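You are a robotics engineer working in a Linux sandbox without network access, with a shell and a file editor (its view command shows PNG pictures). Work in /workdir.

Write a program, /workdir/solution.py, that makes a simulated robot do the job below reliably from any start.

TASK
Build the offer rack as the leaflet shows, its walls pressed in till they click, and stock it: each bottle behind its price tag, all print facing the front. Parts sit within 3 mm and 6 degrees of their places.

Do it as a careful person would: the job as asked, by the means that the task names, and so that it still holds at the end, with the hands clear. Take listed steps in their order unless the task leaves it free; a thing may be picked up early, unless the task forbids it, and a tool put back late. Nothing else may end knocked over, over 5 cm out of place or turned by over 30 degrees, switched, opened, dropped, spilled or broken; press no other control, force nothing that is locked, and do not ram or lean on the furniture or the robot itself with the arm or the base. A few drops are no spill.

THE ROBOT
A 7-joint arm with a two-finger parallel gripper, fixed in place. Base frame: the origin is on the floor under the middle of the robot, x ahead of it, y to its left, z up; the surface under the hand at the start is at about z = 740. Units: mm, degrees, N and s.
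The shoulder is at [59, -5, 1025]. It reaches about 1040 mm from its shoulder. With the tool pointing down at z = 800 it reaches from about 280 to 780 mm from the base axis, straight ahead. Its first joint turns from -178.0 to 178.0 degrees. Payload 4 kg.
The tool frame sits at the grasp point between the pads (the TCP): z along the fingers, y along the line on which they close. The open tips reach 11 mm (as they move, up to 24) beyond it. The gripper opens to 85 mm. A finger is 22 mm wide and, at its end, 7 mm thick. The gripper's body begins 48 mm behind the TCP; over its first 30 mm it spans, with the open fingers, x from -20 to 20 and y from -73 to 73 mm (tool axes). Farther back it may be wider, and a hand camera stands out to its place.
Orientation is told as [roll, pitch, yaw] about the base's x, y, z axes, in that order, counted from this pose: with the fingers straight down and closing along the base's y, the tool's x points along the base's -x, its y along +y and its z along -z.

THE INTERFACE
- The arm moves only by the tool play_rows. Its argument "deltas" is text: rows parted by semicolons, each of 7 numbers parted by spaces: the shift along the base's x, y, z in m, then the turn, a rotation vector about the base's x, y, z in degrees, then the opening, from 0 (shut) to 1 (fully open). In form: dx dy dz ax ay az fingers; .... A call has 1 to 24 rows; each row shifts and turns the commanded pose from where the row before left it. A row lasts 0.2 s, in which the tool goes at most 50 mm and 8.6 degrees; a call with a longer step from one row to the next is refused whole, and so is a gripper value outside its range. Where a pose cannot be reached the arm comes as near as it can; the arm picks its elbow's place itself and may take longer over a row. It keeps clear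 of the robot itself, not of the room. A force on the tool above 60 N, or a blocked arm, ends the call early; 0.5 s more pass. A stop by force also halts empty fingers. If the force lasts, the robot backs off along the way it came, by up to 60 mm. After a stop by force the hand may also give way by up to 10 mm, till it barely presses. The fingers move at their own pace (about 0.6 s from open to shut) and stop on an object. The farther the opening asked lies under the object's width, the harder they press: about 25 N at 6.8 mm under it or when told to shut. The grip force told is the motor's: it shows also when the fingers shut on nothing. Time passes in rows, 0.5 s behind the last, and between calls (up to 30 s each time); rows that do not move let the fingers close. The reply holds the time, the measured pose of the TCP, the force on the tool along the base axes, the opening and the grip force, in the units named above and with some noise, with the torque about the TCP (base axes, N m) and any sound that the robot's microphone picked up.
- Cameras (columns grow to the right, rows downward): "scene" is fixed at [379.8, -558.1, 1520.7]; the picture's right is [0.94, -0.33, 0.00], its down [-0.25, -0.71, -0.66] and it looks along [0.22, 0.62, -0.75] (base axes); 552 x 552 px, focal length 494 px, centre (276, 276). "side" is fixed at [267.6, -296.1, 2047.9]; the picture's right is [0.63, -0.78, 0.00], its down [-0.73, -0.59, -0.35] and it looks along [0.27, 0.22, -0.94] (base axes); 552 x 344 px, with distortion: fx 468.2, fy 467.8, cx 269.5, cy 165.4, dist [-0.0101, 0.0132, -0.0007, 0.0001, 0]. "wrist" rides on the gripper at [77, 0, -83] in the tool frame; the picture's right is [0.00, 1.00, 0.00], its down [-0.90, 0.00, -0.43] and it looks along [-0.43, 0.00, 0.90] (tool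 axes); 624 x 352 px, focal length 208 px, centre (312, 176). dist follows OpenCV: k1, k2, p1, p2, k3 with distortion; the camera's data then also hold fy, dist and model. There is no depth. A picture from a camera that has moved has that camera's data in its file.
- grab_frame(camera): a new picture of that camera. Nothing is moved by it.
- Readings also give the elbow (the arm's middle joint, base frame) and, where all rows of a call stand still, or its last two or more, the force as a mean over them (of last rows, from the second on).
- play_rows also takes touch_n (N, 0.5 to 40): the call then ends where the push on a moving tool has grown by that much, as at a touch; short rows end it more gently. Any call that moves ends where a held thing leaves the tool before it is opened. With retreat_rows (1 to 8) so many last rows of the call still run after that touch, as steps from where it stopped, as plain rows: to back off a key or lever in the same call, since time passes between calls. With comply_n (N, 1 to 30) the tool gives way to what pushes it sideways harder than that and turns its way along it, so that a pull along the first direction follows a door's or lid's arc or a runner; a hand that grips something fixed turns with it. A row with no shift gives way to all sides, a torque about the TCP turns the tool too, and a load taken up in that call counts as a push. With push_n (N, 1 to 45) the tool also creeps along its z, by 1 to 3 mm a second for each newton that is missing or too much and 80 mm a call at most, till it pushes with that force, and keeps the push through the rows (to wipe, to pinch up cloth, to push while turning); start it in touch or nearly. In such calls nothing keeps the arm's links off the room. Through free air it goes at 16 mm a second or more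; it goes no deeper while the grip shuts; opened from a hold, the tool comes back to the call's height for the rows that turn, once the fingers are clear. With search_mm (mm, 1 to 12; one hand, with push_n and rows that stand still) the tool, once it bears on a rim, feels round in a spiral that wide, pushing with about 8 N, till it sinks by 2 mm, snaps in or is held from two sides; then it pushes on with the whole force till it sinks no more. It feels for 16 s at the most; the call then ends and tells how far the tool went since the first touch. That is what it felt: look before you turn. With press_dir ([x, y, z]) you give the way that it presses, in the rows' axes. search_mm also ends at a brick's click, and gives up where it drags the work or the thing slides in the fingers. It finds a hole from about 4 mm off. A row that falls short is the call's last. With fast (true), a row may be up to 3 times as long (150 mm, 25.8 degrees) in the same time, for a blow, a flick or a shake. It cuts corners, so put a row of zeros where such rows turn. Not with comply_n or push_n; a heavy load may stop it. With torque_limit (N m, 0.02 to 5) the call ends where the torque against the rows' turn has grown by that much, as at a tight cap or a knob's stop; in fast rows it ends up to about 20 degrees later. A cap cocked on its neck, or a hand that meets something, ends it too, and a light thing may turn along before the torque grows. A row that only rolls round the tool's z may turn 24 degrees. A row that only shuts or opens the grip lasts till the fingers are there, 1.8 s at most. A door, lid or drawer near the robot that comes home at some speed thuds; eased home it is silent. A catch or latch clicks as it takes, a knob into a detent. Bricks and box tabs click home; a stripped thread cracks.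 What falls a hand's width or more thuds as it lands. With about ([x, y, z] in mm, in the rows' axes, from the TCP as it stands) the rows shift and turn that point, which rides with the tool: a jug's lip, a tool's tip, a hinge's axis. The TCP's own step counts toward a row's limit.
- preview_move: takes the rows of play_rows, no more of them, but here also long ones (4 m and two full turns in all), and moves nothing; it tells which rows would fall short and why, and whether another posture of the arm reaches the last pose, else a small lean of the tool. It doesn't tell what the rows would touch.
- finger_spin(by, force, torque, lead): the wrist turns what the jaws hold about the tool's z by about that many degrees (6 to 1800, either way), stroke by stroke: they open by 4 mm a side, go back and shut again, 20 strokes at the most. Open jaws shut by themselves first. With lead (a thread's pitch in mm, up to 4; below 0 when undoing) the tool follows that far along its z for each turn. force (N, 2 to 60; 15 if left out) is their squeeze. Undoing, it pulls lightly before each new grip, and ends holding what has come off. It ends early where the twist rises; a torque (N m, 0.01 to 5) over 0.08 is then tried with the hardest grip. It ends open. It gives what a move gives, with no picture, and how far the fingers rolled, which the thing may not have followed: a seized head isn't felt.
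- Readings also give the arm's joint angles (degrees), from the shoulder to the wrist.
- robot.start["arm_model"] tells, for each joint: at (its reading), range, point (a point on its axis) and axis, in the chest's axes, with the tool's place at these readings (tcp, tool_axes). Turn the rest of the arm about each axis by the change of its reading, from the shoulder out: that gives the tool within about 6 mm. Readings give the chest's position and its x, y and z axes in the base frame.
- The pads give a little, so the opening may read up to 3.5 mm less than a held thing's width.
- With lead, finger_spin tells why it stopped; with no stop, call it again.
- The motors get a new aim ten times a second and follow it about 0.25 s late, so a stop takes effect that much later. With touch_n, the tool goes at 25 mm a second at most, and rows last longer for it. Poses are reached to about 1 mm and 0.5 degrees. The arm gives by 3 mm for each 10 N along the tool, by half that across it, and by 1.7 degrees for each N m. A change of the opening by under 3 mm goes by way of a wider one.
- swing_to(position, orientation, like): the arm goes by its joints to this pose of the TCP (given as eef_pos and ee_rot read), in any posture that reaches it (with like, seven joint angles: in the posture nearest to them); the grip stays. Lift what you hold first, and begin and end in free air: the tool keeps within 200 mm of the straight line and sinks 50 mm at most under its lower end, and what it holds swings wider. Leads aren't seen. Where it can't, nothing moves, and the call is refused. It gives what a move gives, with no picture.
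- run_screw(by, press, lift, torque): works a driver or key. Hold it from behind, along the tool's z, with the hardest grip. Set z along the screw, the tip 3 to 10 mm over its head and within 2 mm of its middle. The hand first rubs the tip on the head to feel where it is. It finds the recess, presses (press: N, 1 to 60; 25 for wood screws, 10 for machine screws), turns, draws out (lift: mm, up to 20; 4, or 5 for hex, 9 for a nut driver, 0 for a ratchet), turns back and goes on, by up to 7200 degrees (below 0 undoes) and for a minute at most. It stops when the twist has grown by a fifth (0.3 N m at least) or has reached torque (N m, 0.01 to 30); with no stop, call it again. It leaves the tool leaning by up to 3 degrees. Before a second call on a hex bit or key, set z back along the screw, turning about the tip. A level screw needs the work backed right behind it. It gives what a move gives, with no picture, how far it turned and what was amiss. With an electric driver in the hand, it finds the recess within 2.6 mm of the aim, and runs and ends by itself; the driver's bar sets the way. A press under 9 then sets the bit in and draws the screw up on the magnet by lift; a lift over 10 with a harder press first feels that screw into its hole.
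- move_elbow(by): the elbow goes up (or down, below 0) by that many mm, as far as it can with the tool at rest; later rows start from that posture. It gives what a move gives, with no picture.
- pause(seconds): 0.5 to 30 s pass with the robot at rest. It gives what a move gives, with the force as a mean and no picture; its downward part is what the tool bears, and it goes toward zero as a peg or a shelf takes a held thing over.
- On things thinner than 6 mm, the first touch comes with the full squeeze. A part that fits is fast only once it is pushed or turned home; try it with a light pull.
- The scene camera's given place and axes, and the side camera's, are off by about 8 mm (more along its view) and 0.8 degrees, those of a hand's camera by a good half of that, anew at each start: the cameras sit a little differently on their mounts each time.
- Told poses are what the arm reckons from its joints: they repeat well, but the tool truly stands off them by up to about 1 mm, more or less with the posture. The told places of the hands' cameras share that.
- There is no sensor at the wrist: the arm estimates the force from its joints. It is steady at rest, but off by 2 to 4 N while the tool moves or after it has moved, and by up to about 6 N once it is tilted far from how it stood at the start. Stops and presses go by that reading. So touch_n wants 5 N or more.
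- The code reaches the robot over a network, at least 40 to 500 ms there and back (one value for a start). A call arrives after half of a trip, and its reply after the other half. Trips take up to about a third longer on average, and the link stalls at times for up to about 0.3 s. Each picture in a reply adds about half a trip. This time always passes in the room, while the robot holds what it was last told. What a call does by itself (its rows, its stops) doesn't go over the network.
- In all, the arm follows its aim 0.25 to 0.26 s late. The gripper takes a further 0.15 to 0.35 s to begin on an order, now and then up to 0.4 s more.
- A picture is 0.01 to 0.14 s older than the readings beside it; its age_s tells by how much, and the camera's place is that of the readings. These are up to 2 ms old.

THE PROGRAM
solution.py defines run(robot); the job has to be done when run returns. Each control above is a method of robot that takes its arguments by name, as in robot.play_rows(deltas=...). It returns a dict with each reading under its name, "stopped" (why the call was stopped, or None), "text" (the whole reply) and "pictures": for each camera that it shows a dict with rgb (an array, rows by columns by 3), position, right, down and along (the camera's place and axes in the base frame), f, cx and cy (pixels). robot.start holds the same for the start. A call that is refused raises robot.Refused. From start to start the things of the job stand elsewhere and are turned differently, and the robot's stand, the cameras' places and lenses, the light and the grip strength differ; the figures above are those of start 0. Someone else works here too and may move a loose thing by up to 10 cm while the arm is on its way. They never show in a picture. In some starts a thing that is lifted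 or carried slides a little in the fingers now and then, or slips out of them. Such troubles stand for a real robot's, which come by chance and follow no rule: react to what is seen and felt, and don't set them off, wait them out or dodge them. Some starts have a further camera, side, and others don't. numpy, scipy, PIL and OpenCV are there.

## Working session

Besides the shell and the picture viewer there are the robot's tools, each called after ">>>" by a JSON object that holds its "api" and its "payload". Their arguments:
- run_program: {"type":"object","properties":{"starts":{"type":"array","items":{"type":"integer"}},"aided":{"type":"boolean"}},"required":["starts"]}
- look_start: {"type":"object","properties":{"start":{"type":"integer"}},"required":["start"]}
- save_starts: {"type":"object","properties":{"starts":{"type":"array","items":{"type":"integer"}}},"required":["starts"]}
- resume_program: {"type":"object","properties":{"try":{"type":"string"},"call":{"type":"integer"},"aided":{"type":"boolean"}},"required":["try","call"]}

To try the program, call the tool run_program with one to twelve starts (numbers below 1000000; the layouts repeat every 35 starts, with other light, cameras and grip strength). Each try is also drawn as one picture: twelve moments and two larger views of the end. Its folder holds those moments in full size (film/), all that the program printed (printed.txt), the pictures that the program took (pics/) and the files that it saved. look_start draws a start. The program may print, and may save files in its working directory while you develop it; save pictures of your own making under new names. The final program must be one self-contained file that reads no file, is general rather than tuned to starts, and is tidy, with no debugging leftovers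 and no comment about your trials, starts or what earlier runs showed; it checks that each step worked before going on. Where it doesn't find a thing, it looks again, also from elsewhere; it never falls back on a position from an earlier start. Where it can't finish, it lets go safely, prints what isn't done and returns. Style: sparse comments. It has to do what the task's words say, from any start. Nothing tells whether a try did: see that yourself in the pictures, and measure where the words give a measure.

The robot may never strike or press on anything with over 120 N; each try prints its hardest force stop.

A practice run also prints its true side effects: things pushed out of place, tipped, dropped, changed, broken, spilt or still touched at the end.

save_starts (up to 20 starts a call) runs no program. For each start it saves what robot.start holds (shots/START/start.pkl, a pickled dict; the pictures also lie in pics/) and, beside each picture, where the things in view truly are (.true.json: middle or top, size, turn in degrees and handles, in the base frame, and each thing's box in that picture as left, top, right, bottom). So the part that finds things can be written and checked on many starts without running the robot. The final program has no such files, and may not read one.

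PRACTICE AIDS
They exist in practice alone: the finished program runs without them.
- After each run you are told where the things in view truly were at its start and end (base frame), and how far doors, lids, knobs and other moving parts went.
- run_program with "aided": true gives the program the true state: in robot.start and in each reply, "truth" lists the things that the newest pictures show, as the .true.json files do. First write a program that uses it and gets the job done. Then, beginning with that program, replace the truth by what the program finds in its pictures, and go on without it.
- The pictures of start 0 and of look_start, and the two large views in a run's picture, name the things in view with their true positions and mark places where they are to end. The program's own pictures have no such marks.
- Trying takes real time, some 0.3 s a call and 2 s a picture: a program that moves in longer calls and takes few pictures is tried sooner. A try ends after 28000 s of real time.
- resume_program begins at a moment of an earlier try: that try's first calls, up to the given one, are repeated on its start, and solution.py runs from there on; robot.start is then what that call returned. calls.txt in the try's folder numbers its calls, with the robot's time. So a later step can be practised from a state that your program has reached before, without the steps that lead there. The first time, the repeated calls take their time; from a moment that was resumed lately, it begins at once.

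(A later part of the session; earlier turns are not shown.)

```bash
cd /workdir && cat src/e_plan.py
```

```text
# ---------------------------------------------------------------- planning

HOVER = 42.0
SAG = 14.0
FOOT_GAP = 24.0
JOINT_SWEEP = np.array([1, 1, 0.7, 0.7, 0.4, 0.4, 0.2])
DRAWN_IN = (13, 0, 88, 0, 79)
EASY_REACH = 560.0
HOPELESS = 40.0
COST, FIRST = attrgetter("cost"), itemgetter(0)


def strain(tool, gap, obstacles, lift=HOVER):
    """How hard it is for the hand to come down to this pose (inf: it cannot)."""
    cost, _ = posture(tool, tool.raised(lift))
    if not np.isfinite(cost) or hand_bottom(tool, gap) < TABLE + 5 or hand_bottom(tool, gap, 3) < TABLE + 16:
        return np.inf
    fingers, body = hand_clearance(tool, gap, obstacles), hand_clearance(tool, gap, obstacles, first=2)
    if fingers < 1 or body < 4:
        return np.inf
    return cost + 4 * max(0, 1 - fingers / 9) ** 2 + 12 * max(0, 1 - body / 24) ** 2


def backed(tool, by):
    return tool.shifted(-by * tool.R[:, 2])


def nearby(points, pose, radius=420):
    return points[np.hypot(*(points[:, :2] - pose.p[:2]).T) < radius]


@dataclass(frozen=True, eq=False)
class Pick:
    cost: float
    hold: Pose = None
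    entry: Pose = None
    closing: Pose = None
    gap: float = 0.0
    by_foot: bool = False


@dataclass(frozen=True, eq=False)
class Move:
    cost: float
    pick: Pick = None
    goal: Pose = None
    pedestal: Thing = None
    place: Pose = None
    nudge: bool = False
    stroke: np.ndarray = None


def tipped(pivot, angle):
    R = rot(0, angle)
    return Pose(pivot - R @ pivot, R)


def plan_pick(part, hold, obstacles):
    """A plate out of upright reach is met with a leaning hand and tipped into line with it."""
    shape, tool = part.shape, part.pose @ hold
    best = Pick(strain(tool, shape.open_gap, obstacles), hold, tool, tool, shape.open_gap)
    if best.cost > 4:
        narrow = Pick(strain(tool, shape.release_gap + 2, obstacles) + 2, hold, tool, tool, shape.release_gap + 2)
        best = min(best, narrow, key=COST)
    if best.cost <= 4 or isinstance(shape, Bottle) or not part.upright or abs(part.pose.p[2] - TABLE) > 5:
        return best
    toward = np.sign(part.pose.local(SHOULDER)[1])
    pinch = (shape.height - shape.bite / 2) * UP
    for lean in (10, 18, 26, 34, 42, -10, -18):
        cost = 2.5 + (lean / 17) ** 2
        if cost >= best.cost:
            continue
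        angle = -toward * lean
        entry = part.pose @ tipped(pinch, angle) @ hold
        gap = shape.thick + 15 + shape.bite * np.tan(np.radians(abs(lean)))
        cost += strain(entry, gap, obstacles)
        edge = np.array([0, -np.sign(angle) * shape.foot[1] / 2, 0])
        for pivot, extra in ((edge, 0), (pinch, 2)):
            if cost + extra < best.cost:
                leaning = part.pose @ tipped(pivot, angle)
                closing = leaning @ hold
                room = cKDTree(obstacles).query(leaning.apply(shape.skin))[0].min()
                if room > 9 and np.isfinite(strain(closing, gap, obstacles)):
                    best = Pick(cost + extra, hold, entry, closing, gap)
    return best


def best_move(shape, part, goals, at_start, at_goal, shunned=()):
    """The cheapest direct move that is unlike the shunned ones; with no part, only the goal's end counts."""
    best = Move(np.inf)
    for (hold, cost), goal in product(holds(shape), goals):
        if cost >= best.cost:
            break
        if not any(goal is move.goal and hold.near(move.pick.hold, np.inf, 35) for move in shunned):
            cost += strain(goal @ hold, shape.release_gap, at_goal, shape.lift)
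            if cost < best.cost:
                pick = plan_pick(part, hold, at_start) if part else Pick(0, hold)
                best = min(best, Move(cost + pick.cost, pick, goal), key=COST)
    return best


def waiting_pose(world, shape, goal):
    """Where the hand arrives over the rack: a bottle a little before its place, clear of the header board."""
    front = -world.plinth.pose.R[:, 1] * (shape.lift > HOVER)
    poses = [goal.raised(shape.lift).shifted(distance * front) for distance in (22, 14, 7, 0)]
    return next((pose for pose in poses if posture(goal, pose)[0] < posture(goal)[0] + 6), poses[-1])


def low_move(world, part, goals, at_start, at_goal):
    """The easiest direct move, or one nearly as easy if only that lets the part be carried low."""
    moves = []
    for _ in range(6):
        moves.append(move := best_move(part.shape, part, goals, at_start, at_goal, moves))
        if move.cost >= moves[0].cost + 4:
            break
        start, goal = move.pick.closing, move.goal @ move.pick.hold
        lifted, waiting = start.raised(HOVER), waiting_pose(world, part.shape, goal)
        route = Route(world, part.shape.width, part, move.pick.hold)
        if route.carry(lifted, posture(lifted, start)[1][0], waiting, posture(waiting, goal)[1][0]):
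            return move
    return moves[0]


def picks(world, part):
    """The ways in which a part can be taken where it is, easiest first. One that has just failed counts as hard."""
    near, options = nearby(world.obstacles(part), part.pose), []

    def failures(pick):
        return sum(backed(pick.entry, 25).near(backed(tool, 25), 15, 360) for tool in world.fumbles)

    for hold, cost in holds(part.shape):
        if (part.pose @ hold).R[2, 2] < -0.4:
            pick = plan_pick(part, hold, near)
            options.append(replace(pick, cost=cost + pick.cost))
    for hold, cost in part.shape.foot_holds() if isinstance(part.shape, Plate) else ():
        tool = part.pose @ hold
        if tool.R[2, 2] < -0.5:
            options.append(Pick(cost + strain(tool.raised(4), FOOT_GAP, near), hold, tool, tool, FOOT_GAP, True))
    options = [replace(pick, cost=pick.cost + 9 * failures(pick)) for pick in options if np.isfinite(pick.cost)]
    return sorted((pick for pick in options if part.upright or np.isfinite(posture(backed(pick.entry, HOVER))[0])), key=COST)


def free_spots(world, part):
    """Bare places on the table with room for the part, some way apart, easiest to reach first."""
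    spots = world.bare_table(part.shape.radius + 6)
    spots = spots[cKDTree(world.obstacles(part)[:, :2]).query(spots)[0] > part.shape.radius + 12]
    spots = spots[np.argsort(abs(np.hypot(*spots.T) - EASY_REACH) + 0.6 * np.hypot(*(spots - part.pose.p[:2]).T))]
    while len(spots):
        yield spots[0]
        spots = spots[np.hypot(*(spots - spots[0]).T) > 45]


def rest_for(world, part, hold, then=None, drawback=lambda spot: 0):
    """The cost and pose of standing a part in this hold on the table, to be taken by the hold `then`."""
    shape, obstacles, best = part.shape, world.obstacles(part), (np.inf, None)
    spots = ((drawback(spot), spot) for spot in free_spots(world, part))
    for k, (extra, spot) in enumerate(islice((option for option in spots if np.isfinite(option[0])), 35)):
        near = nearby(obstacles, flat(*spot, 0))
        for rest in (flat(*spot, yaw) for yaw in range(0, 360, 20)):
            cost = extra + strain(rest @ hold, shape.open_gap, near)
            if then and cost < best[0]:
                cost += strain(rest @ then, shape.open_gap, near)
            if cost < best[0] and world.in_working_space(backed(rest @ hold, HAND).p):
                best = cost, rest
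        if best[0] < 0.4 * (k + 1):
            break
    return best


def perch(world, part, hold, bottle, spot):
    """The cost and pose of standing a plate that is held by its foot on the cap of a bottle at this spot."""
    near, best = nearby(world.obstacles(part, bottle), flat(*spot, 0)), (np.inf, None)
    above_cap = cKDTree(near[near[:, 2] > TABLE + Bottle.height + 3])
    x = hold.apply(tip_reach(FOOT) * UP)[0]
    for yaw in range(0, 360, 10):
        rest = flat(*spot, yaw, TABLE + Bottle.height) @ flat(np.sign(x) * BESIDE_CAP - x, 0, 0, 0)
        level = rest @ hold
        cost = posture(level, level.raised(30), backed(level, 40))[0]
        if cost < best[0] and world.in_working_space(backed(level, HAND).p):
            room = min(hand_clearance(level, FOOT_GAP, near), hand_clearance(backed(level, 40), FOOT_GAP, near),
                       above_cap.query(rest.apply(part.shape.skin))[0].min())
            cost += 12 * max(0, 1 - room / 24) ** 2
            if room > 5 and cost < best[0]:
                best = cost, rest
    return best


def plan_standing(world, part, then=None, **options):
    """Stand a part on bare table. A lying plate is held by its foot, so it goes onto a cap, with room for a level hand."""
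    best, tilts = Move(np.inf), set()
    for pick in picks(world, part):
        tilt = round(pick.hold.R[2, 0], 1)
        if pick.by_foot and pick.cost < best.cost:
            for bottle in world.pedestals:
                cost, rest = perch(world, part, pick.hold, bottle, bottle.pose.p[:2])
                best = min(best, Move(pick.cost + cost, pick, rest, bottle), key=COST)
        elif pick.cost < best.cost and tilt not in tilts and len(tilts) < 5:
            tilts.add(tilt)
            cost, rest = rest_for(world, part, pick.hold, then, **options)
            best = min(best, Move(pick.cost + cost, pick, rest), key=COST)
    return best


def pulls(world, part):
    """Shifts that crowd a lying part no more than it is, those into the open first. Crosswise, a bottle rolls a little way."""
    skin, obstacles, rolls = part.skin[::2], world.obstacles(part), isinstance(part.shape, Bottle)
    level = (obstacles[:, 2] > skin[:, 2].min() + 3) & (obstacles[:, 2] < skin[:, 2].max() + 14)
    others, table = cKDTree(obstacles[level, :2]), cKDTree(world.bare_table(20))
    crowd, off_table = (others.query(skin[:, :2])[0] < 7).sum(), table.query(part.middle[:2])[0]
    options = []
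    for heading in range(0, 360, 90 if rolls else 20):
        across = rolls and heading % 180 > 0
        for distance in range(10, 21 if across else 250, 10):
            shift = rot(2, bearing(part.pose.R[:, 2]) + heading) @ (distance, 0, 0)
            gaps, middle = others.query((skin + shift)[:, :2])[0], (part.middle + shift)[:2]
            if (gaps < 7).sum() > 1.2 * crowd or table.query(middle)[0] > max(off_table, 10):
                break
            if distance % (20 if across else 40) == 0:
                cost = distance / 80 + abs(np.hypot(*middle) - EASY_REACH) / 70 - min(gaps.min(), 60) / 20
                options.append((cost, shift, across))
    return [option[1:] for option in sorted(options, key=FIRST)]


def presses(part):
    """Poses in which the shut fingertips hover just over a lying part, each with a measure of how poor it is."""
    shape = part.shape
    spots = product((0, -0.5, 0.5) if shape.clicks else (0,), (0.5, 0.3, 0.7))
    for (x, z), lean, heading, roll in product(spots, (0, 22, 42), range(0, 360, 45), (0, 90, 180, 270)):
        if lean or not roll:
            R = rot(2, bearing(part.pose.R[:, 2]) + heading) @ rot(1, lean) @ rot(2, roll) @ TOOL_DOWN
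            top = part.pose.apply(np.array([x * shape.radius, 0, z * shape.height])) + (shape.width / 2 + 10) * UP
            tool = Pose(top - tip_reach(0) * R[:, 2], R)
            yield tool.raised(top[2] - hand_bottom(tool, 0)), (lean / 25) ** 2 + abs(x) + 3 * abs(z - 0.5)


def plan_drag(world, part):
    """Pull a lying part along under the shut fingertips, if possible to where it is easily taken."""
    here, near, best = part.pose, nearby(world.obstacles(part), part.pose, 600), Move(np.inf)
    tools = sorted(((cost + strain(tool, 0, near), tool) for tool, cost in presses(part)), key=FIRST)
    tools = [option for option in tools[:30] if np.isfinite(option[0])]
    for rank, (shift, rolls) in enumerate(pulls(world, part)[:16] if tools else ()):
        if rank / 2 + tools[0][0] >= best.cost:
            break
        lead, stroke = -shift / 2 * rolls, shift * (1 + rolls)
        cost, tool = min(((cost + sum(strain(tool.shifted(lead + share * stroke), 0, near) for share in (0.3, 0.6, 1))
                           + posture(tool.shifted(lead), tool.shifted(lead + stroke))[0], tool) for cost, tool in tools), key=FIRST)
        part.pose = here.shifted(shift)
        cost = (cost + rank) / 2 + min([pick.cost for pick in picks(world, part)] + [HOPELESS])
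        best = min(best, Move(cost, Pick(0, entry=tool.shifted(lead)), part.pose, stroke=stroke), key=COST)
        part.pose = here
    return best


def plan_move(world, part, place):
    """Straight to the place, or first to where it can be taken in a better hold."""
    shape, obstacles = part.shape, world.obstacles(part)
    almost = world.place_near(part, 13, 20)
    goals = [world.plinth.pose @ way for way in ([almost] if almost else ways(shape, place))]
    at_start, at_goal = nearby(obstacles, part.pose), nearby(obstacles, goals[0])
    if part.upright or almost:
        move = best_move(shape, part, goals, at_start, at_goal) if almost else low_move(world, part, goals, at_start, at_goal)
        move = replace(move, place=move.goal and world.plinth.pose.inverse() @ move.goal, nudge=bool(almost))
        if move.cost < 6 or almost and move.pick:
            return move
    put = best_move(shape, None, goals, None, at_goal)
    stand = plan_standing(world, part, put.pick and put.pick.hold)
    if part.upright:
        return min(move, replace(stand, cost=stand.cost + put.cost + 5), key=COST)
    if min((pick.cost for pick in picks(world, part)), default=np.inf) < 9:
        return stand
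    drag = plan_drag(world, part)
    return drag if drag.cost + 4 < stand.cost else stand


def clearings(world, part):
    """Other things whose move may let the hand get on with this part, each with the planner of that move."""
    outline = cKDTree(part.skin[:, :2])

    def gap(thing):
        return outline.query(thing.skin[:, :2])[0].min()

    def crowding(spot):
        return 0 if outline.query(spot)[0] > 175 else np.inf

    for pick in [pick for pick in picks(world, part) if pick.by_foot][:1]:
        for bottle in world.pedestals:
            yield bottle, partial(plan_standing, world, bottle,
                                  drawback=lambda spot: crowding(spot) + perch(world, part, pick.hold, bottle, spot)[0])
    for thing in sorted(world.loose, key=gap):
        if thing is not part and gap(thing) < 110:
            yield thing, partial(plan_standing, world, thing, drawback=crowding) if thing.upright else partial(plan_drag, world, thing)


def placing_costs(world, plinth):
    """How hard each step is with the plinth at this pose."""
    around = nearby(world.obstacles(world.plinth, *world.seated), plinth)
    rack = plinth.apply(PLINTH.skin)
    for shape, place in STEPS:
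        if not world.part_at(place):
            yield best_move(shape, None, ways(shape, plinth @ place), None, np.vstack([around, rack])).cost
        rack = np.vstack([rack, (plinth @ place).apply(shape.skin)])


def plinth_holds(world):
    """Holds with one fingertip in the middle pocket and one in a side pocket, or on a wall."""
    if not world.seated:
        for x, flip, tilt in product((-29.5, 29.5), (90, 270), (0, 10, -10)):
            R = rot(0, tilt) @ rot(2, flip) @ TOOL_DOWN
            tip = np.array([x, 7.5, PLINTH_TOP - 6.5 + 11 * abs(R[1, 2])])
            yield Pose(tip - tip_reach(46) * R[:, 2], R), 51.5, 46, (tilt / 10) ** 2
    for wall in world.seated:
        if wall.shape in (FENCE, DIVIDER):
            for hold, cost in holds(wall.shape)[:30]:
                yield wall.place @ hold, wall.shape.open_gap, wall.shape.thick, cost


def plan_shift(world):
    """(hold, gap, width, pose) to slide the plinth to if some place is beyond reach, else None."""
    here = world.plinth.pose
    if max(placing_costs(world, here), default=0) < 11:
        return None
    obstacles = world.obstacles(world.plinth, *world.seated)
    tree, table = cKDTree(obstacles[:, :2]), cKDTree(world.bare_table(4))
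    room = min(14.0, tree.query(here.apply(PLINTH.skin)[:, :2])[0].min() - 1)
    inward = bearing(SHOULDER - here.p)
    grips = list(plinth_holds(world))
    for reach in (44, 75, 110):
        best = (np.inf, None)
        for heading, turn in product((0, 35, -35, 65, -65), (0, 22, -22)):
            step = np.r_[rot(2, inward + heading) @ (reach, 0, 0), 0, 0, turn]
            way = np.vstack([here.stepped(step * t).apply(PLINTH.skin)[:, :2] for t in (0.3, 0.6, 1)])
            there = here.stepped(step)
            outline = there.apply(PLINTH.skin)
            fresh = box_distance_each(here.local(outline)) > 15
            if tree.query(way)[0].min() < room or table.query(outline[fresh, :2])[0].max(initial=0) > 18:
                continue
            grip_cost, grip = min(
                ((cost + strain(here @ hold, gap, obstacles) + strain(there @ hold, gap, obstacles),
                  (hold, gap, width)) for hold, gap, width, cost in grips),
                key=FIRST, default=(np.inf, None))
            total = grip_cost + abs(turn) / 8
            for cost in placing_costs(world, there):
                total += cost if cost < 11 else np.inf
                if total >= best[0]:
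                    break
            if total < best[0]:
                best = (total, grip + (there,))
        if best[1]:
            return best[1]
    return None


def box_distance_each(points):
    return np.hypot(*np.maximum(abs(points[:, :2]) - np.divide(PLINTH.size, 2), 0).T)


def sight(tool, points, normals, blockers):
    """How well the wrist camera sees each of these points of a surface."""
    camera = tool @ CAMERA
    x, y, depth = camera.local(points).T
    clear = (abs(x) < 1.3 * depth) & (-0.75 * depth < y) & (y < 0.08 * depth)
    for thing in blockers:
        eye = thing.pose.local(camera.p)
        rays = thing.pose.local(points) - eye
        for solid in thing.shape.solids:
            clear &= solid.hit(eye, rays) > 0.98
    return clear * np.maximum(dot(normals, unit(camera.p - points)), 0) * np.minimum(200 / depth, 1.1) ** 2


def viewpoints(world, thing, near):
    """Free poses, if possible like the pose `near`, of which each adds most to what is seen of the thing."""
    shape, obstacles = thing.shape, nearby(world.obstacles(), thing.pose, 600)
    points, areas, paints = (part[:150] for part in shape.patches)
    weights = np.ones(len(points))
    if isinstance(shape, Bottle) and world.over_rack(thing.middle):
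        weights += 6 * (paints == shape.colour) * (points[:, 2] < 55) * (points[:, 1] < -14)
    points, normals = thing.pose.apply(points), unit(areas) @ thing.pose.R.T
    blockers = [other for other in world.others(thing) if np.linalg.norm(other.middle - thing.middle) < 170 + other.shape.radius]
    q_near = posture(near)[1][0]
    outward = rot(2, bearing(thing.middle))
    level = rot(2, bearing(-near.R[:, 0])) @ TOOL_DOWN
    leans = [outward @ rot(1, lean) @ outward.T for lean in (0, -22, 18)]
    turns = [near.R] + [lean @ rot(2, turn) @ level for lean in leans for turn in range(0, 360, 45)]
    offsets = (35, 75, 110), (35, -75, 110), (25, 120, 90), (25, -120, 90), (35, 0, 120), (-15, 60, 130), (-15, -60, 130)
    options = []
    for R, offset, further in product(turns, offsets, (0, 65)):
        tool = Pose(thing.middle - R @ np.add(offset, (0, 0, further + max(0, shape.height / 2 - 35))), R)
        q, cost = postures(tool)
        options.append(((cost + abs(q - q_near) @ JOINT_SWEEP / 25).min(), tool))
    options.sort(key=FIRST)
    free = ((cost, tool) for cost, tool in options if cost < 16 and hand_bottom(tool, 85) > TABLE + 50
            and hand_clearance(tool, 85, obstacles) > 22)
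    options = [(cost, tool, sight(tool, points, normals, blockers)) for cost, tool in islice(free, 120)]
    seen = np.zeros(len(points))
    while options:
        gains = [np.average(np.sqrt(seen + more), weights=weights) - 0.022 * cost for cost, _, more in options]
        _, tool, more = options[np.argmax(gains)]
        seen += more
        options = [option for option in options if np.linalg.norm((option[1] @ CAMERA).p - (tool @ CAMERA).p) > 70]
        yield tool


class Route:
    """Finds a clear way for the hand and what it holds, with room for that to sag in the fingers."""

    def __init__(self, world, gap, part=None, hold=None):
        self.obstacles, self.table, self.gap, self.part = world.obstacles(part), world.table, gap, part
        self.tree = cKDTree(self.obstacles)
        self.load = np.zeros((0, 3))
        if part:
            skin = part.shape.skin
            self.load = hold.local(np.vstack([skin, skin[skin[:, 2] < 12] - SAG * UP]))[::3]

    def danger(self, tool):
        """How bad it would be to lose the part here: the higher, the farther it goes, and maybe off the table."""
        height, inland = self.bottom(tool) - TABLE + SAG, self.table.shape.inland(tool.apply(self.load.mean(0)))
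        spread = 55 + 0.1 * height if isinstance(self.part.shape, Bottle) else 18 + 0.2 * height
        return height / HOVER + 25 * np.exp(min(-inland / spread, 0.7))

    def bottom(self, tool):
        return tool.apply(self.load)[:, 2].min(initial=hand_bottom(tool, self.gap))

    def clearance(self, tool):
        load = self.tree.query(tool.apply(self.load), distance_upper_bound=60)[0].min(initial=60)
        return min(load, hand_clearance(tool, self.gap, self.obstacles), self.bottom(tool) - TABLE)

    def clear(self, tools, margin):
        """The margin holds throughout, save where an end of the way is itself tighter."""
        run = np.cumsum([0] + [np.linalg.norm(a.p - b.p) for a, b in zip(tools, tools[1:])])
        need = np.minimum(0.6 * self.clearance(tools[0]) + 0.15 * np.maximum(run - 40, 0), margin)
        need = np.minimum(0.6 * self.clearance(tools[-1]) + 0.15 * np.maximum(run[-1] - run - 40, 0), need)
        coarse_first = sorted(range(len(tools)), key=lambda k: -(k & -k))
        return all(self.clearance(tools[k]) >= need[k] for k in coarse_first)

    def line_clear(self, a, b, margin=12):
        step = a.step_to(b)
        samples = int(np.linalg.norm(step[:3]) / 12 + np.linalg.norm(step[3:]) / 5) + 2
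        return self.clear([a.stepped(step * t) for t in np.linspace(0, 1, samples)], margin)

    def exits(self, tool):
        """Ways from this pose into open air, shortest first; each is a list of poses."""
        frame = 38 * rot(2, bearing(tool.p - SHOULDER))
        tight, limit = min(14.0, 0.85 * self.clearance(tool)), np.nan_to_num(posture(tool)[0], posinf=8) + 7
        lean = np.cross(tool.R[:, 2], -UP)
        order = count()
        queue, seen = [(0.0, next(order), (0, 0, 0, 0), [])], set()
        while queue and len(seen) < 900:
            cost, _, cell, way = heappop(queue)
            if cell in seen:
                continue
            pose = tool.stepped(np.r_[frame @ cell[:3], 8 * cell[3] * unit(lean)])
            if way and (posture(*way[1:][-1:], pose)[0] > limit or self.clearance(pose) < tight):
                seen.add(cell)
                continue
            if way and not self.line_clear(way[-1], pose):
                continue
            seen.add(cell)
            way = way + [pose]
            if self.bottom(pose) > TABLE + 108 and self.clearance(pose) > 16:
                yield way
            for step in product((-1, 0, 1), (-1, 0, 1), (0, 1), range(1 + (8 * cell[3] + 5 < tool.lean))):
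                length = np.hypot(*step[:2]) + 0.35 * step[2] + 1.5 * step[3]
                heappush(queue, (cost + length, next(order), tuple(np.add(cell, step)), way))

    def shortened(self, way):
        far = next((k for k in range(len(way) - 1, 1, -1) if self.line_clear(way[0], way[k])), 1)
        return way[:1] + (self.shortened(way[far:]) if len(way) > 1 else [])

    def lifts(self, tools, shifts):
        """By how much each tool, at each shift, must rise to pass over all. Near the way's ends less margin will do."""
        top = np.zeros(GROUND.shape[:2], np.float32)
        np.maximum.at(top, cells_under(self.obstacles), self.obstacles[:, 2])
        discs = (cv2.getStructuringElement(cv2.MORPH_ELLIPSE, (2 * n + 1,) * 2) for n in (1, 2, 3, 4))
        floors = np.array([cv2.dilate(top, disc) + len(disc) * CELL / 2 for disc in discs]).clip(TABLE + HOVER - SAG)
        ends = [(end.p, 0.8 * self.clearance(end)) for end in (tools[0], tools[-1])]
        body = np.vstack([self.load, hand_points(self.gap)])
        for tool in tools:
            margin = np.min([tight + 0.15 * np.hypot(*(tool.p + shifts - p)[:, :2].T) for p, tight in ends], 0)
            points = tool.apply(body) + shifts[:, None]
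            grade = np.clip(margin // CELL - 1, 0, 3).astype(int)[:, None]
            yield (floors[(grade, *cells_under(points))] - points[..., 2]).max(1)

    def skim(self, spine, awkward):
        """The risk and the poses of a way beside this one that keeps low, round things rather than over them."""
        start, goal = spine[0], spine[-1]
        shifts = np.arange(-6, 7)[:, None] * 26 * unit(np.cross(UP, goal.p - start.p))
        first, last = (0, 6), (len(spine) - 1, 6)
        lifts = np.array(list(self.lifts(spine, shifts)))
        lifts[first] = lifts[last] = 0
        limit = min(max(awkward(start), awkward(goal)), 12) + 5
        queue, ways = [(0.0, first, None)], {None: []}
        while queue and last not in ways:
            cost, cell, before = heappop(queue)
            if cell in ways:
                continue
            pose = spine[cell[0]].shifted(shifts[cell[1]]).raised(lifts[cell])
            way = ways[before] + [pose]
            z = max(pose.p[2] for pose in way[-2:])
            if any(awkward(pose.raised(z - pose.p[2]) if z > pose.p[2] + 2 else pose) > limit for pose in way[-2:]):
                continue
            ways[cell] = way
            risk = self.danger(pose)
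            for step in (1, -1), (1, 0), (1, 1), (0, -1), (0, 1):
                to = cell[0] + step[0], cell[1] + step[1]
                if to[0] < len(spine) and 0 <= to[1] < len(shifts):
                    climb = abs(spine[to[0]].p[2] + lifts[to] - pose.p[2])
                    heappush(queue, (cost + risk * np.hypot(*step) + climb / 12, to, cell))
        if last in ways:
            heights = maximum_filter1d([pose.p[2] for pose in ways[last]], 3)
            way = [start, *(pose.raised(z - pose.p[2]) for pose, z in zip(ways[last], heights)), goal]
            if all(awkward(b) < limit + 3 and self.line_clear(a, b) for a, b in pairwise(way)):
                return cost, way[1:]
        return np.inf, None

    def carry(self, start, q_start, goal, q_goal):
        """A low way for the held part, with the wrist turning early or late; or None."""
        def awkward(pose):
            """Rows leave the elbow to the robot, so the way must suit it upright."""
            return postures(pose)[1][len(SWIVELS) * (q_start[5] < 0)]

        spines = []
        for share in (0.05, 0.45, 0.9):
            turned = np.r_[(q_start + share * (q_goal - q_start))[:6], q_goal[6]]
            qs = *sweep(q_start, turned)[1:], *sweep(turned, q_goal)[1:-1]
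            spines.append([start, *(forward(q)[0] for q in qs), goal])
        return min((self.skim(spine, awkward) for spine in spines), key=FIRST)[1]

    def swing_clear(self, qa, qb):
        tools = [forward(q)[0] for q in sweep(qa, qb)]
        return min(map(self.bottom, tools)) > TABLE + 100 and self.clear(tools, 32)

    def find(self, start, q_start, goal, q_goal):
        """(poses to rise by, joint angles to swing through, poses to come down by), as low as is safe."""
        outs, ins = self.exits(start), self.exits(goal)
        out, into = next(outs, None), next(ins, None)
        for height in (0, 140, 175, 210, 245, 280):
            while out and self.bottom(out[-1]) < TABLE + height:
                out = next(outs, None)
            while into and self.bottom(into[-1]) < TABLE + height:
                into = next(ins, None)
            if not out or not into:
                break
            path = [nearest_posture(out[-1], q_start) if out[1:] else q_start, nearest_posture(into[-1], q_goal)]
            if self.swing_clear(*path):
                return self.shortened(out), path, self.shortened(into)[::-1]
        ends = [self.draw_in(start, q_start), self.draw_in(goal, q_goal)]
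        if None in ends or not self.swing_clear(ends[0][2], ends[1][2]):
            return None
        return ends[0][0], [*ends[0][1:], *ends[1][:0:-1]], ends[1][0][::-1]

    def draw_in(self, tool, like):
        """A way out and on to a posture high up near the robot."""
        for way in islice(self.exits(tool), 150):
            q = nearest_posture(way[-1], like) if way[1:] else like
            hub = np.r_[q[0], DRAWN_IN, q[6]]
            if self.swing_clear(q, hub):
                return self.shortened(way), q, hub
        return None


def sweep(qa, qb):
    return np.linspace(qa, qb, int(abs(qb - qa) @ JOINT_SWEEP / 2.5) + 3)


def nearest_posture(tool, like):
    q, cost = postures(tool)
    return q[np.argmin(abs(q - like).sum(1) + np.where(np.isfinite(cost), cost, 1e4))]
```

```bash
cd /workdir && cat src/f_arm.py; cat dev/lg.sh; cat dev/vc.py; cat dev/spy.py; cat dev/fk.sh
```

```text
# ---------------------------------------------------------------- arm control


class Mishap(Exception):
    """A step did not go as planned; it may be tried again."""


class Arm:
    def __init__(self, robot):
        self.robot, self.reply = robot, robot.start
        self.aim, self.gap = self.pose, 85.0
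        self.part = self.hold = self.width = self.origin = None
        self.clicked = False

    @property
    def pose(self):
        turn = Rotation.from_euler("xyz", self.reply["ee_rot"], degrees=True).as_matrix()
        return Pose(np.array(self.reply["eef_pos"], float), turn @ TOOL_DOWN)

    @property
    def joints(self):
        return np.array(self.reply["joint angles"], float)

    @property
    def opening(self):
        return float(self.reply["finger_gap"])

    def holding(self, width):
        return max(1.2, width - 6) < self.opening < width + 3

    def note(self, reply):
        self.reply, part = reply, self.part
        self.clicked |= any(word in str(reply.get("heard", "")) for word in ("snap", "click"))
        if reply["stopped"]:
            self.aim = self.pose
        if part:
            part.pose = self.pose @ self.hold.inverse()
            if not self.holding(self.width):
                self.part = None
                part.pose = self.origin if part.pose.near(self.origin, HOVER + 10, 10) else flat(*part.pose.p[:2], part.pose.yaw)
                raise Mishap(f"the {part.shape.name} slipped out of the fingers")

    def rows(self, steps, **options):
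        text = ";".join(" ".join(f"{v:.6f}" for v in (*step[:3] / 1000, *step[3:], self.gap / 85)) for step in steps)
        self.note(self.robot.play_rows(deltas=text, **options))
        return self.reply["stopped"]

    def still(self, rows=1, **options):
        return self.rows([np.zeros(6)] * rows, **options)

    def grip(self, gap):
        if abs(gap - self.gap) >= 3:
            self.gap = gap
            self.still()

    def follow(self, way, pace=36, **options):
        """Straight from pose to pose; returns why the arm stopped early, if it did."""
        steps = []
        for a, b in pairwise([self.aim, *way]):
            step = a.step_to(b)
            rows = int(max(np.linalg.norm(step[:3]) / pace, np.linalg.norm(step[3:]) / min(pace, 8))) + 1
            steps += [step / rows] * rows
        for k in range(0, len(steps), 24):
            self.aim = reduce(Pose.stepped, steps[k:k + 24], self.aim)
            if self.rows(steps[k:k + 24], **options) or not self.near(self.aim, 12, 6):
                self.aim = self.pose
                return self.reply["stopped"] or "fell short"
        return None

    def slide(self, goal, pace=36, **options):
        return self.follow([goal], pace, **options)

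    def near(self, goal, distance=2.0, angle=1.2):
        return self.pose.near(goal, distance, angle)

    def go(self, goal, pace=36):
        """Straight to the goal through free air."""
        for _ in range(3):
            stopped = self.slide(goal, pace)
            if self.near(goal):
                return
            self.aim = self.pose
            if stopped and np.linalg.norm(self.reply["force"]) > 15:
                break
        if not self.near(goal, 6, 4):
            raise Mishap("the arm fell short of its pose")

    def approach(self, goal, stages, force, away=UP):
        """Feel the way to the goal, making up for the arm's own error at each stage; returns how far off it ends."""
        error = np.zeros(3)
        for distance in stages:
            if distance < (self.pose.p - goal.p) @ away - 2:
                if self.slide(goal.shifted(distance * away - error), 4, touch_n=force):
                    break
                error = self.pose.p - self.aim.p
                error = np.clip(error - away * (error @ away), -1.5, 1.5)
        return (self.pose.p - goal.p) @ away

    def press(self, force, **options):
        stopped = self.still(5, push_n=force, press_dir=[0, 0, -1], **options)
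        self.aim = self.pose
        return stopped or ""

    def resists_pull(self):
        return bool(self.slide(self.aim.raised(6), 2, touch_n=8))

    def withdraw(self, by, away=UP):
        self.slide(self.aim.shifted(by * away), 14)
        self.aim = self.aim if self.near(self.aim) else self.pose

    def jump(self, goal, like):
        reply = self.robot.swing_to(position=goal.p.tolist(), orientation=roll_pitch_yaw(goal.R @ TOOL_DOWN), like=like.tolist())
        self.aim = goal
        self.note(reply)

    def swing(self, qa, qb, goal=None, depth=0):
        """By the joints from qa to qb, in shorter hops where the robot refuses a long one."""
        goal = goal or forward(qb)[0]
        try:
            self.jump(goal, qb)
        except self.robot.Refused:
            if depth == 3:
                self.go(goal)
            else:
                self.swing(qa, (qa + qb) / 2, None, depth + 1)
                self.swing((qa + qb) / 2, qb, goal, depth + 1)

    def rise(self, route, goal, q_goal):
        """Go up till the swing is clear from the posture that the arm has truly taken; returns the rest of the way."""
        for _ in range(5):
            way = route.find(self.aim, self.joints, goal, q_goal)
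            if way is None:
                break
            out, path, into = way
            for pose in out[1:]:
                self.go(pose)
            if not out[1:] or abs(self.joints - path[0]).max() < 8:
                return path, into
            if route.swing_clear(self.joints, path[1]):
                return [self.joints, *path[1:]], into
        raise Mishap("no clear way was found")

    def travel(self, goal, world, then=None):
        """To any pose by a clear way, in a posture that also suits the pose `then`."""
        cost, qs = posture(goal, then or goal)
        if not np.isfinite(cost):
            cost, qs = posture(goal)
        if not np.isfinite(cost):
            raise Mishap("a pose is out of reach")
        route = Route(world, min(85.0, self.opening), self.part, self.hold)
        step = self.aim.step_to(goal)
        if (abs(qs[0] - self.joints).max() < 32 and np.linalg.norm(step[:2]) < 170
                and route.line_clear(self.aim, goal)):
            return self.go(goal)
        if way := self.part and route.carry(self.aim, self.joints, goal, qs[0]):
            if not self.follow(way) and self.near(goal, 10, 6):
                return self.go(goal)
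            self.aim = self.pose
        path, into = self.rise(route, goal, qs[0])
        for k in range(1, len(path)):
            self.swing(path[k - 1], path[k], into[0] if k == len(path) - 1 else None)
        for pose in into:
            if not self.near(pose):
                self.go(pose)
#!/bin/bash
# the program's notes of a run, without the lists of the surveys
grep -n '^#' /workdir/runs/$1/log.txt | grep -v -E '#   |# confirm|MISHAP in (confirm|examine|take)|label unread' | sed 's/# MISHAP in [a-z]* /!! /; s/ foot False//; s/ tipped False//' | cut -c1-${2:-150}
"""Loads the present sources and the snapshots of a dev run."""
import sys,os,time,functools; sys.path.insert(0,'/workdir')
from lib_dev import *
for n in('a_geometry','b_shapes','c_kin','d1_view','d2_fit','d3_world','e_plan','f_arm','g_job'):
    f=f'/workdir/src/{n}.py';exec(compile(open(f).read(),f,'exec'))
np.set_printoptions(suppress=True,linewidth=170,precision=2)
KIND={'rack plinth':PLINTH,'red header board':HEADER,'blue front fence':FENCE,'grey divider':DIVIDER,'brown price tag':IRON_TAG,'purple price tag':LUTEIN_TAG,'small iron bottle':IRON,'small lutein bottle':LUTEIN,'leaflet':LEAFLET}
NAMED={s.name:s for s in KIND.values()}
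def tpose(t):
    p=flat(*t['centre'][:2],t['yaw']+(90 if 'div' in t['name'] else 0),t['centre'][2]-t['size'][2]/2)
    return p@flat(0,-96.5,0,0) if t['name']=='leaflet' else p
@functools.lru_cache(2)
def load(run): return [pickle.load(open(f'/workdir/runs/{run}/{n}.pkl','rb')) for n in('rec2','snap')]
def scene(run,s):
    REC=load(run)[0];P=lambda p:p and Pose(*p);w=World()
    w.things=[Thing(NAMED[n],P(p),P(pl),a) for n,p,pl,a in s['things']]
    w.plinth=next((t for t in w.things if t.shape is PLINTH),None)
    if s['table'] is not None: w.table=Thing(Table(s['table']),HERE)
    w.top,w.mount,w.tint,w.clutter,w.room=s['top'],P(s['mount']),s['tint'],s['clutter'],s['room']
    views=[]
    for k,tool,gap in s['views']:
        r=REC[k][1];pic=r['pictures']['wrist'];v=w.view(dict(pic,rgb=cv2.imdecode(pic['rgb'],1)),P(tool),gap);v.truth=r.get('truth',[]);views.append(v)
    pick=lambda k:None if k is None else w.things[k]
    return w,views,pick(s['thing']),pick(s['held'])
def at(run,call): return scene(run,next(s for s in load(run)[1] if s['call']>=call))
def true_of(views,th):
    c=[t for v in views[::-1] for t in v.truth if KIND.get(t['name']) is th.shape]
    return min(c,key=lambda t:np.linalg.norm(t['centre']-th.middle),default=None)
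def err(views,th):
    t=true_of(views,th)
    if t is None: return 'unseen'
    tilt=np.degrees(np.arccos(np.clip(th.pose.R[2,2],-1,1)))
    return f"{th.shape.name[:9]} e{(th.middle-t['centre']).round(1).tolist()} yaw {wrap(th.pose.yaw-tpose(t).yaw,th.shape.period):.1f} tilt {tilt:.0f}/{t['tilt']}{' askew' if th.askew else ''}"
COL=np.array([(200,160,110),(70,35,10),(255,255,255),(230,20,20),(80,200,255),(70,70,80),(150,50,230),(255,230,0),(0,200,0),(0,0,0)],'u1')
def overlay(V,things,extra=None):
    d,p,o=V.render(things);im=(255*(V.rgb/255)**.7).astype('u1');o2=np.kron(o,np.ones((2,2),'i1'))
    im[cv2.morphologyEx((o2+1).astype('u1'),cv2.MORPH_GRADIENT,np.ones((2,2)))>0]=(0,255,0)
    if extra is not None:
        u,z=V.project(extra);r,c,ok=V.index(u,z);im[r[ok],c[ok]]=(255,0,255)
    return im
def paints(V): return COL[V.odds.argmax(0)]
def show(ims,cols=2,scale=1.0):
    if os.path.exists('/tmp/a.png'): os.remove('/tmp/a.png')
    montage(ims,'/tmp/a.png',cols,scale)


import pickle, time, traceback
KIND={'rack plinth':PLINTH,'red header board':HEADER,'blue front fence':FENCE,'grey divider':DIVIDER,'brown price tag':IRON_TAG,'purple price tag':LUTEIN_TAG,'small iron bottle':IRON,'small lutein bottle':LUTEIN,'leaflet':LEAFLET}
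REC=[];LAST={'truth':[]};LOG=open('log.txt','w')
def say(*a): print(*a,file=LOG,flush=True)
def tpose(t):
    p=flat(*t['centre'][:2],t['yaw']+(90 if 'div' in t['name'] else 0),t['centre'][2]-t['size'][2]/2)
    return p@flat(0,-96.5,0,0) if t['name']=='leaflet' else p
def err(th):
    c=[t for t in LAST['truth'] if KIND.get(t['name']) is th.shape]
    t=min(c,key=lambda t:np.linalg.norm(t['centre']-th.middle),default=None)
    if t is None: return f'{th.shape.name} unseen'
    if th.shape is LEAFLET: return f'leaflet {(th.pose.p-tpose(t).p).round().tolist()}'
    tilt=np.degrees(np.arccos(np.clip(th.pose.R[2,2],-1,1)))
    return f"{th.shape.name} at {th.middle.round().astype(int).tolist()} e{(th.middle-t['centre']).round(1).tolist()} yaw {wrap(th.pose.yaw-tpose(t).yaw,th.shape.period):.1f} tilt {tilt:.0f}/{t['tilt']}{' askew' if th.askew else ''}"
class Spy:
    def __init__(s,r): s.r=r;s.start=r.start;s.Refused=r.Refused;REC.append(('start',{k:v for k,v in r.start.items() if k!='pictures'}))
    def __getattr__(s,n):
        def f(**k):
            try: r=getattr(s.r,n)(**k)
            except s.r.Refused as e: say(f'{len(REC)} {n} REFUSED {e}');REC.append((n,str(e)));raise
            keep={a:b for a,b in r.items() if a!='pictures'}
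            if n=='grab_frame':
                LAST['truth']=r.get('truth',[]);pic=dict(r['pictures']['wrist']);pic['rgb']=cv2.imencode('.png',np.asarray(pic['rgb']))[1];keep['pictures']={'wrist':pic}
                say(len(REC),'PIC')
            elif 't' in r:
                who='<'.join(fr.name for fr in traceback.extract_stack()[::-1][1:8] if fr.name not in('slide','still','w','g','rows','jump'))
                say(f"{len(REC)} t{r['t']} {who} { {a:b for a,b in k.items() if a not in('deltas','position','orientation','like','press_dir')} or ''} {r['eef_pos']} {r['ee_rot']} F{r['force']} g{r['finger_gap']}/{r['grasp_force']} q{np.round(r['joint angles']).astype(int).tolist()} {r.get('heard','')} {(r['stopped'] or '').replace('; the commanded pose is now the measured one','').replace('the force on the tool changed by as much as was asked','touch')[:200]}")
            REC.append((n,keep))
            return r
        return f
def hook(cls,name,after):
    orig=getattr(cls,name)
    def w(s,*a,**k):
        try: r=orig(s,*a,**k)
        except Mishap as e: say('# MISHAP in',name,e);raise
        except Exception: say('# ERROR',traceback.format_exc());raise
        after(s,r,*a);return r
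    setattr(cls,name,w)
def off(w,th):
    ds=[(w.plinth.pose@way).inverse()@th.pose for sh,pl in STEPS if sh is th.shape for way in ways(sh,pl)]
    d=min(ds,key=lambda d:np.linalg.norm(d.p)+abs(d.yaw)/100);return f'off {d.p.round(1).tolist()} {d.yaw:.1f}'
def true_offs(T):
    pl=next((tpose(t) for t in T if t['name']=='rack plinth'),None);out=[]
    for sh,place in STEPS if pl else ():
        c=[((pl@place).inverse()@tpose(t),t) for t in T if KIND.get(t['name']) is sh]
        d,t=min(c,key=lambda d:np.linalg.norm(d[0].p),default=(None,None))
        out.append(d and (d.p,wrap(d.yaw,sh.period),t['tilt']))
    return out
def after_accept(s,r,part,n):
    if s.world.over_rack(part.middle):
        k=min(range(11),key=lambda k:np.linalg.norm((s.world.plinth.pose@STEPS[k][1]).p-part.pose.p));t=(true_offs(LAST['truth']) or [None]*11)[k]
        say('# ACCEPT',k,n,bool(r),off(s.world,part),'true',t and (t[0].round(1).tolist(),round(t[1]),t[2]))
hook(Job,'confirm',lambda s,r,v,th:say('# confirm',len(v),err(th)))
hook(Job,'examine',lambda s,r,th,near:say('# examined',len(r),err(th)))
hook(Job,'accept',after_accept)
hook(Job,'take',lambda s,r,th,pick,v:say('# took',th.shape.name,f'lean {pick.hold.lean:.0f} cost {pick.cost:.1f} gap {pick.gap:.0f} foot {pick.by_foot} tipped {pick.entry is not pick.closing}'))
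hook(Job,'drag',lambda s,r,th,m:say('# dragged',th.shape.name,m.stroke.round().tolist(),f'cost {m.cost:.0f} lean {m.pick.entry.lean:.0f}'))
hook(Job,'advance',lambda s,r,*a:None)
hook(Job,'recover',lambda s,r:None)
hook(World,'find_all',lambda s,r,v:say('# found',len(v),'missing',[x.name for x in r],*['\n#   '+err(t) for t in s.things if not t.place]))
hook(World,'turn_by_label',lambda s,r,v,th:r or say('# label unread',len(v)))
SNAP=[]
def snap(kind,job_or_world,views,thing):
    w=getattr(job_or_world,'world',job_or_world);P=lambda p:p and (p.p,p.R)
    SNAP.append(dict(kind=kind,call=len(REC),views=[(v.number,P(v.tool),v.gap) for v in views],thing=w.things.index(thing) if thing in w.things else None,
        held=w.things.index(JOB[0].arm.part) if JOB[0].arm.part in w.things else None,
        things=[(t.shape.name,P(t.pose),P(t.place),t.askew) for t in w.things],table=w.table and w.table.shape.corners[:len(w.table.shape.corners)//2]+0.5*UP,top=w.top,mount=P(w.mount),tint=w.tint,clutter=w.clutter.astype('f4'),room=w.room.astype('f4')))
JOB=[]
def before(cls,name,f):
    orig=getattr(cls,name)
    def w(s,*a,**k): f(s,*a);return orig(s,*a,**k)
    setattr(cls,name,w)
before(Job,'confirm',lambda s,v,th:snap('confirm',s,v,th))
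before(World,'find_all',lambda s,v:snap('survey',s,v,None))
hook(Job,'look',lambda s,r:setattr(r,'number',len(REC)-1))
def run(robot):
    t0=time.time();job=Job(Spy(robot));JOB.append(job)
    try: job.run()
    except Exception as e: print('ERR',repr(e)[:300],[f.name for f in traceback.extract_tb(e.__traceback__)])
    try:
        job.look();o=true_offs(LAST['truth'])
        print('offs',' '.join('?' if t is None else f'{np.linalg.norm(t[0]):.1f}/{t[1]:.0f}' for t in o[5:]),'walls',round(max([np.linalg.norm(t[0]) for t in o[:5] if t],default=-1),1),end=' ')
    except Exception as e: print(repr(e))
    pickle.dump(REC,open('rec2.pkl','wb'));pickle.dump(SNAP,open('snap.pkl','wb'))
    print('real',round(time.time()-t0),'cpu',round(time.process_time()),'pics',sum(n=='grab_frame' for n,_ in REC))
#!/bin/bash
cd /workdir; export OMP_NUM_THREADS=1; python3 dev/fake.py $(seq 0 2 34) > /tmp/fa.txt 2>&1 & python3 dev/fake.py $(seq 1 2 34) >/tmp/fb.txt 2>&1; wait; cat /tmp/fa.txt /tmp/fb.txt | grep -v 'rack is built' | sort -n | cut -c1-220 > /tmp/fake_$1.txt; cat /tmp/fake_$1.txt; awk '{r+=$11;c+=$13}END{print r/NR,c/NR}' /tmp/fake_$1.txt
```

```bash
cd /workdir && (dev/fk.sh after19 > /tmp/fk_after19.out 2>&1 &) ; dev/lg.sh 019_start148 170 | sed -n 1,80p
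```

```text
15:# found 6 missing [] 
38:# found 10 missing [] 
58:# examined 2 header board at [502, 616, 834] e[-0.8, 0.9, -0.0] yaw 0.3 tilt 0/0
69:# took header board lean 16 cost 0.1 gap 22
91:# examined 2 front fence at [383, 681, 762] e[-2.9, 1.3, 0.0] yaw 0.4 tilt 0/0
103:# took front fence lean 40 cost 2.3 gap 22
120:!! the front fence did not go into its place
143:# found 6 missing [] 
164:# examined 2 front fence at [580, -28, 762] e[-0.9, -0.3, 0.0] yaw -0.1 tilt 0/0
175:# took front fence lean 8 cost 0.9 gap 22
199:# examined 2 divider at [364, 498, 768] e[-0.9, 0.8, -0.0] yaw -0.6 tilt 0/0
210:# took divider lean 16 cost 0.0 gap 22
231:# examined 2 divider at [341, 612, 768] e[-1.3, 0.3, -0.0] yaw -0.1 tilt 0/0
243:# took divider lean 8 cost 0.0 gap 22
269:# examined 2 divider at [493, 493, 768] e[-0.8, 0.1, 0.0] yaw -0.4 tilt 0/0
281:# took divider lean 8 cost 0.0 gap 22
303:# examined 2 iron price tag at [333, 60, 758] e[0.0, 0.6, 0.0] yaw -0.5 tilt 0/0
314:# took iron price tag lean 8 cost 0.3 gap 22
335:# examined 2 iron price tag at [417, 241, 770] e[-1.6, 0.8, -0.0] yaw -0.6 tilt 0/0
336:# ACCEPT 5 1 True off [-0.5, 0.2, -0.0] -0.7 true ([0.4, -0.7, 0.0], 0, 0)
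345:# examined 2 lutein price tag at [342, 149, 758] e[-0.8, -0.2, 0.0] yaw -1.7 tilt 0/0
355:# took lutein price tag lean 8 cost 0.0 gap 22
357:# DROP lutein price tag play_rows row 14 of 24 hold lean 8 from [342.0, 149.0, 782.0]
359:!! the lutein price tag slipped out of the fingers
375:# found 6 missing [] 
396:# examined 3 lutein price tag at [350, 185, 744] e[-1.5, 0.5, -1.1] yaw 0.5 tilt 100/100
405:# dragged lutein price tag [-39.0, -11.0, 0.0] cost 1 lean 22
421:!! the lutein price tag is not where it was
436:# found 7 missing [] 
457:# examined 3 lutein price tag at [351, 185, 744] e[-1.3, 0.4, -1.1] yaw -0.3 tilt 100/100
466:# dragged lutein price tag [-23.0, -33.0, 0.0] cost 1 lean 22
482:!! the lutein price tag is not where it was
496:# found 8 missing [] 
517:# examined 3 lutein price tag at [349, 184, 746] e[-0.7, 0.5, 1.1] yaw 0.5 tilt 94/100 askew
526:# dragged lutein price tag [-23.0, -33.0, 0.0] cost 1 lean 22
542:!! the lutein price tag is not where it was
557:# found 8 missing [] 
578:# examined 3 lutein price tag at [347, 184, 744] e[-1.7, 0.1, -1.1] yaw -0.3 tilt 100/100
587:# dragged lutein price tag [-40.0, 3.0, 0.0] cost 1 lean 22
603:!! the lutein price tag is not where it was
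619:# found 8 missing [] 
640:# examined 3 lutein price tag at [346, 182, 744] e[-0.4, -0.6, -1.1] yaw -0.1 tilt 100/100
647:# examined 2 iron bottle at [435, 154, 782] e[-0.4, 0.7, 0.5] yaw 0.3 tilt 0/0
659:# took lutein price tag lean 90 cost 3.5 gap 24 foot True
677:# examined 2 lutein price tag at [422, 144, 843] e[-2.9, 0.6, 0.0] yaw 0.1 tilt 0/0
687:# took lutein price tag lean 8 cost 0.0 gap 22
690:# DROP lutein price tag play_rows row 11 of 17 hold lean 8 from [492.0, 198.0, 785.0]
692:!! the lutein price tag slipped out of the fingers
710:# found 6 missing [] 
724:# examined 2 lutein price tag at [479, 231, 759] e[-0.5, 0.8, 0.9] yaw -0.1 tilt 2/0 askew
731:# dragged lutein price tag [37.0, -15.0, 0.0] cost 4 lean 0
744:# examined 3 lutein price tag at [505, 199, 744] e[-0.4, -0.3, -1.1] yaw -0.2 tilt 100/100
752:# dragged lutein price tag [68.0, 42.0, 0.0] cost 4 lean 22
767:# examined 3 lutein price tag at [564, 227, 744] e[-0.5, -0.1, -1.1] yaw 0.4 tilt 100/100
777:# examined 2 iron bottle at [434, 154, 782] e[-0.6, 0.6, 0.5] yaw 0.2 tilt 0/0
789:# took lutein price tag lean 90 cost 2.6 gap 24 foot True
811:# examined 2 lutein price tag at [420, 158, 843] e[-2.1, -1.6, 0.0] yaw 0.2 tilt 0/0
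821:# took lutein price tag lean 8 cost 0.0 gap 22
840:# examined 2 lutein price tag at [474, 256, 770] e[-1.2, 0.3, -0.0] yaw -1.0 tilt 0/0
841:# ACCEPT 6 1 True off [-0.6, 0.6, -0.0] -1.1 true ([-0.3, 0.3, 0.0], 0, 0)
849:# examined 2 iron bottle at [434, 154, 782] e[-0.7, 0.7, 0.5] yaw 0.1 tilt 0/0
861:# took iron bottle lean 20 cost 0.6 gap 60
864:# DROP iron bottle swing_to row 1 of 7 hold lean 20 from [435.0, 153.0, 934.0]
866:!! the iron bottle slipped out of the fingers
882:# found 6 missing [] 
899:# examined 3 iron bottle at [457, 145, 764] e[-0.8, 0.7, -0.5] yaw -179.9 tilt 90/90
908:# dragged iron bottle [-37.0, -14.0, 0.0] cost 6 lean 0
917:# examined 2 iron bottle at [645, 143, 782] e[-0.6, 0.2, 0.5] yaw -1.2 tilt 0/0
929:# took iron bottle lean 40 cost 2.6 gap 60
930:# DROP iron bottle play_rows row 1 of 7 hold lean 40 from [645.0, 143.0, 740.0]
932:!! the iron bottle slipped out of the fingers
948:# found 6 missing [] 
961:# examined 2 iron bottle at [646, 142, 782] e[-1.3, 0.3, 0.5] yaw -1.0 tilt 0/0
973:# took iron bottle lean 40 cost 1.4 gap 60
992:# examined 2 iron bottle at [389, 341, 804] e[-0.9, 0.0, -0.5] yaw -0.3 tilt 0/0
993:# ACCEPT 7 1 False off [-1.3, 1.6, -0.0] 0.6 true ([-1.4, 0.7, 0.5], 1, 0)
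1003:# took iron bottle lean 30 cost 0.0 gap 60
1015:# examined 2 iron bottle at [389, 341, 804] e[-0.5, 0.2, -0.5] yaw -0.1 tilt 0/0
1016:# ACCEPT 7 2 False off [-0.9, 1.7, -0.0] 0.7 true ([-1.4, 0.7, 0.5], 1, 0)
1026:# took iron bottle lean 30 cost 0.0 gap 60
```

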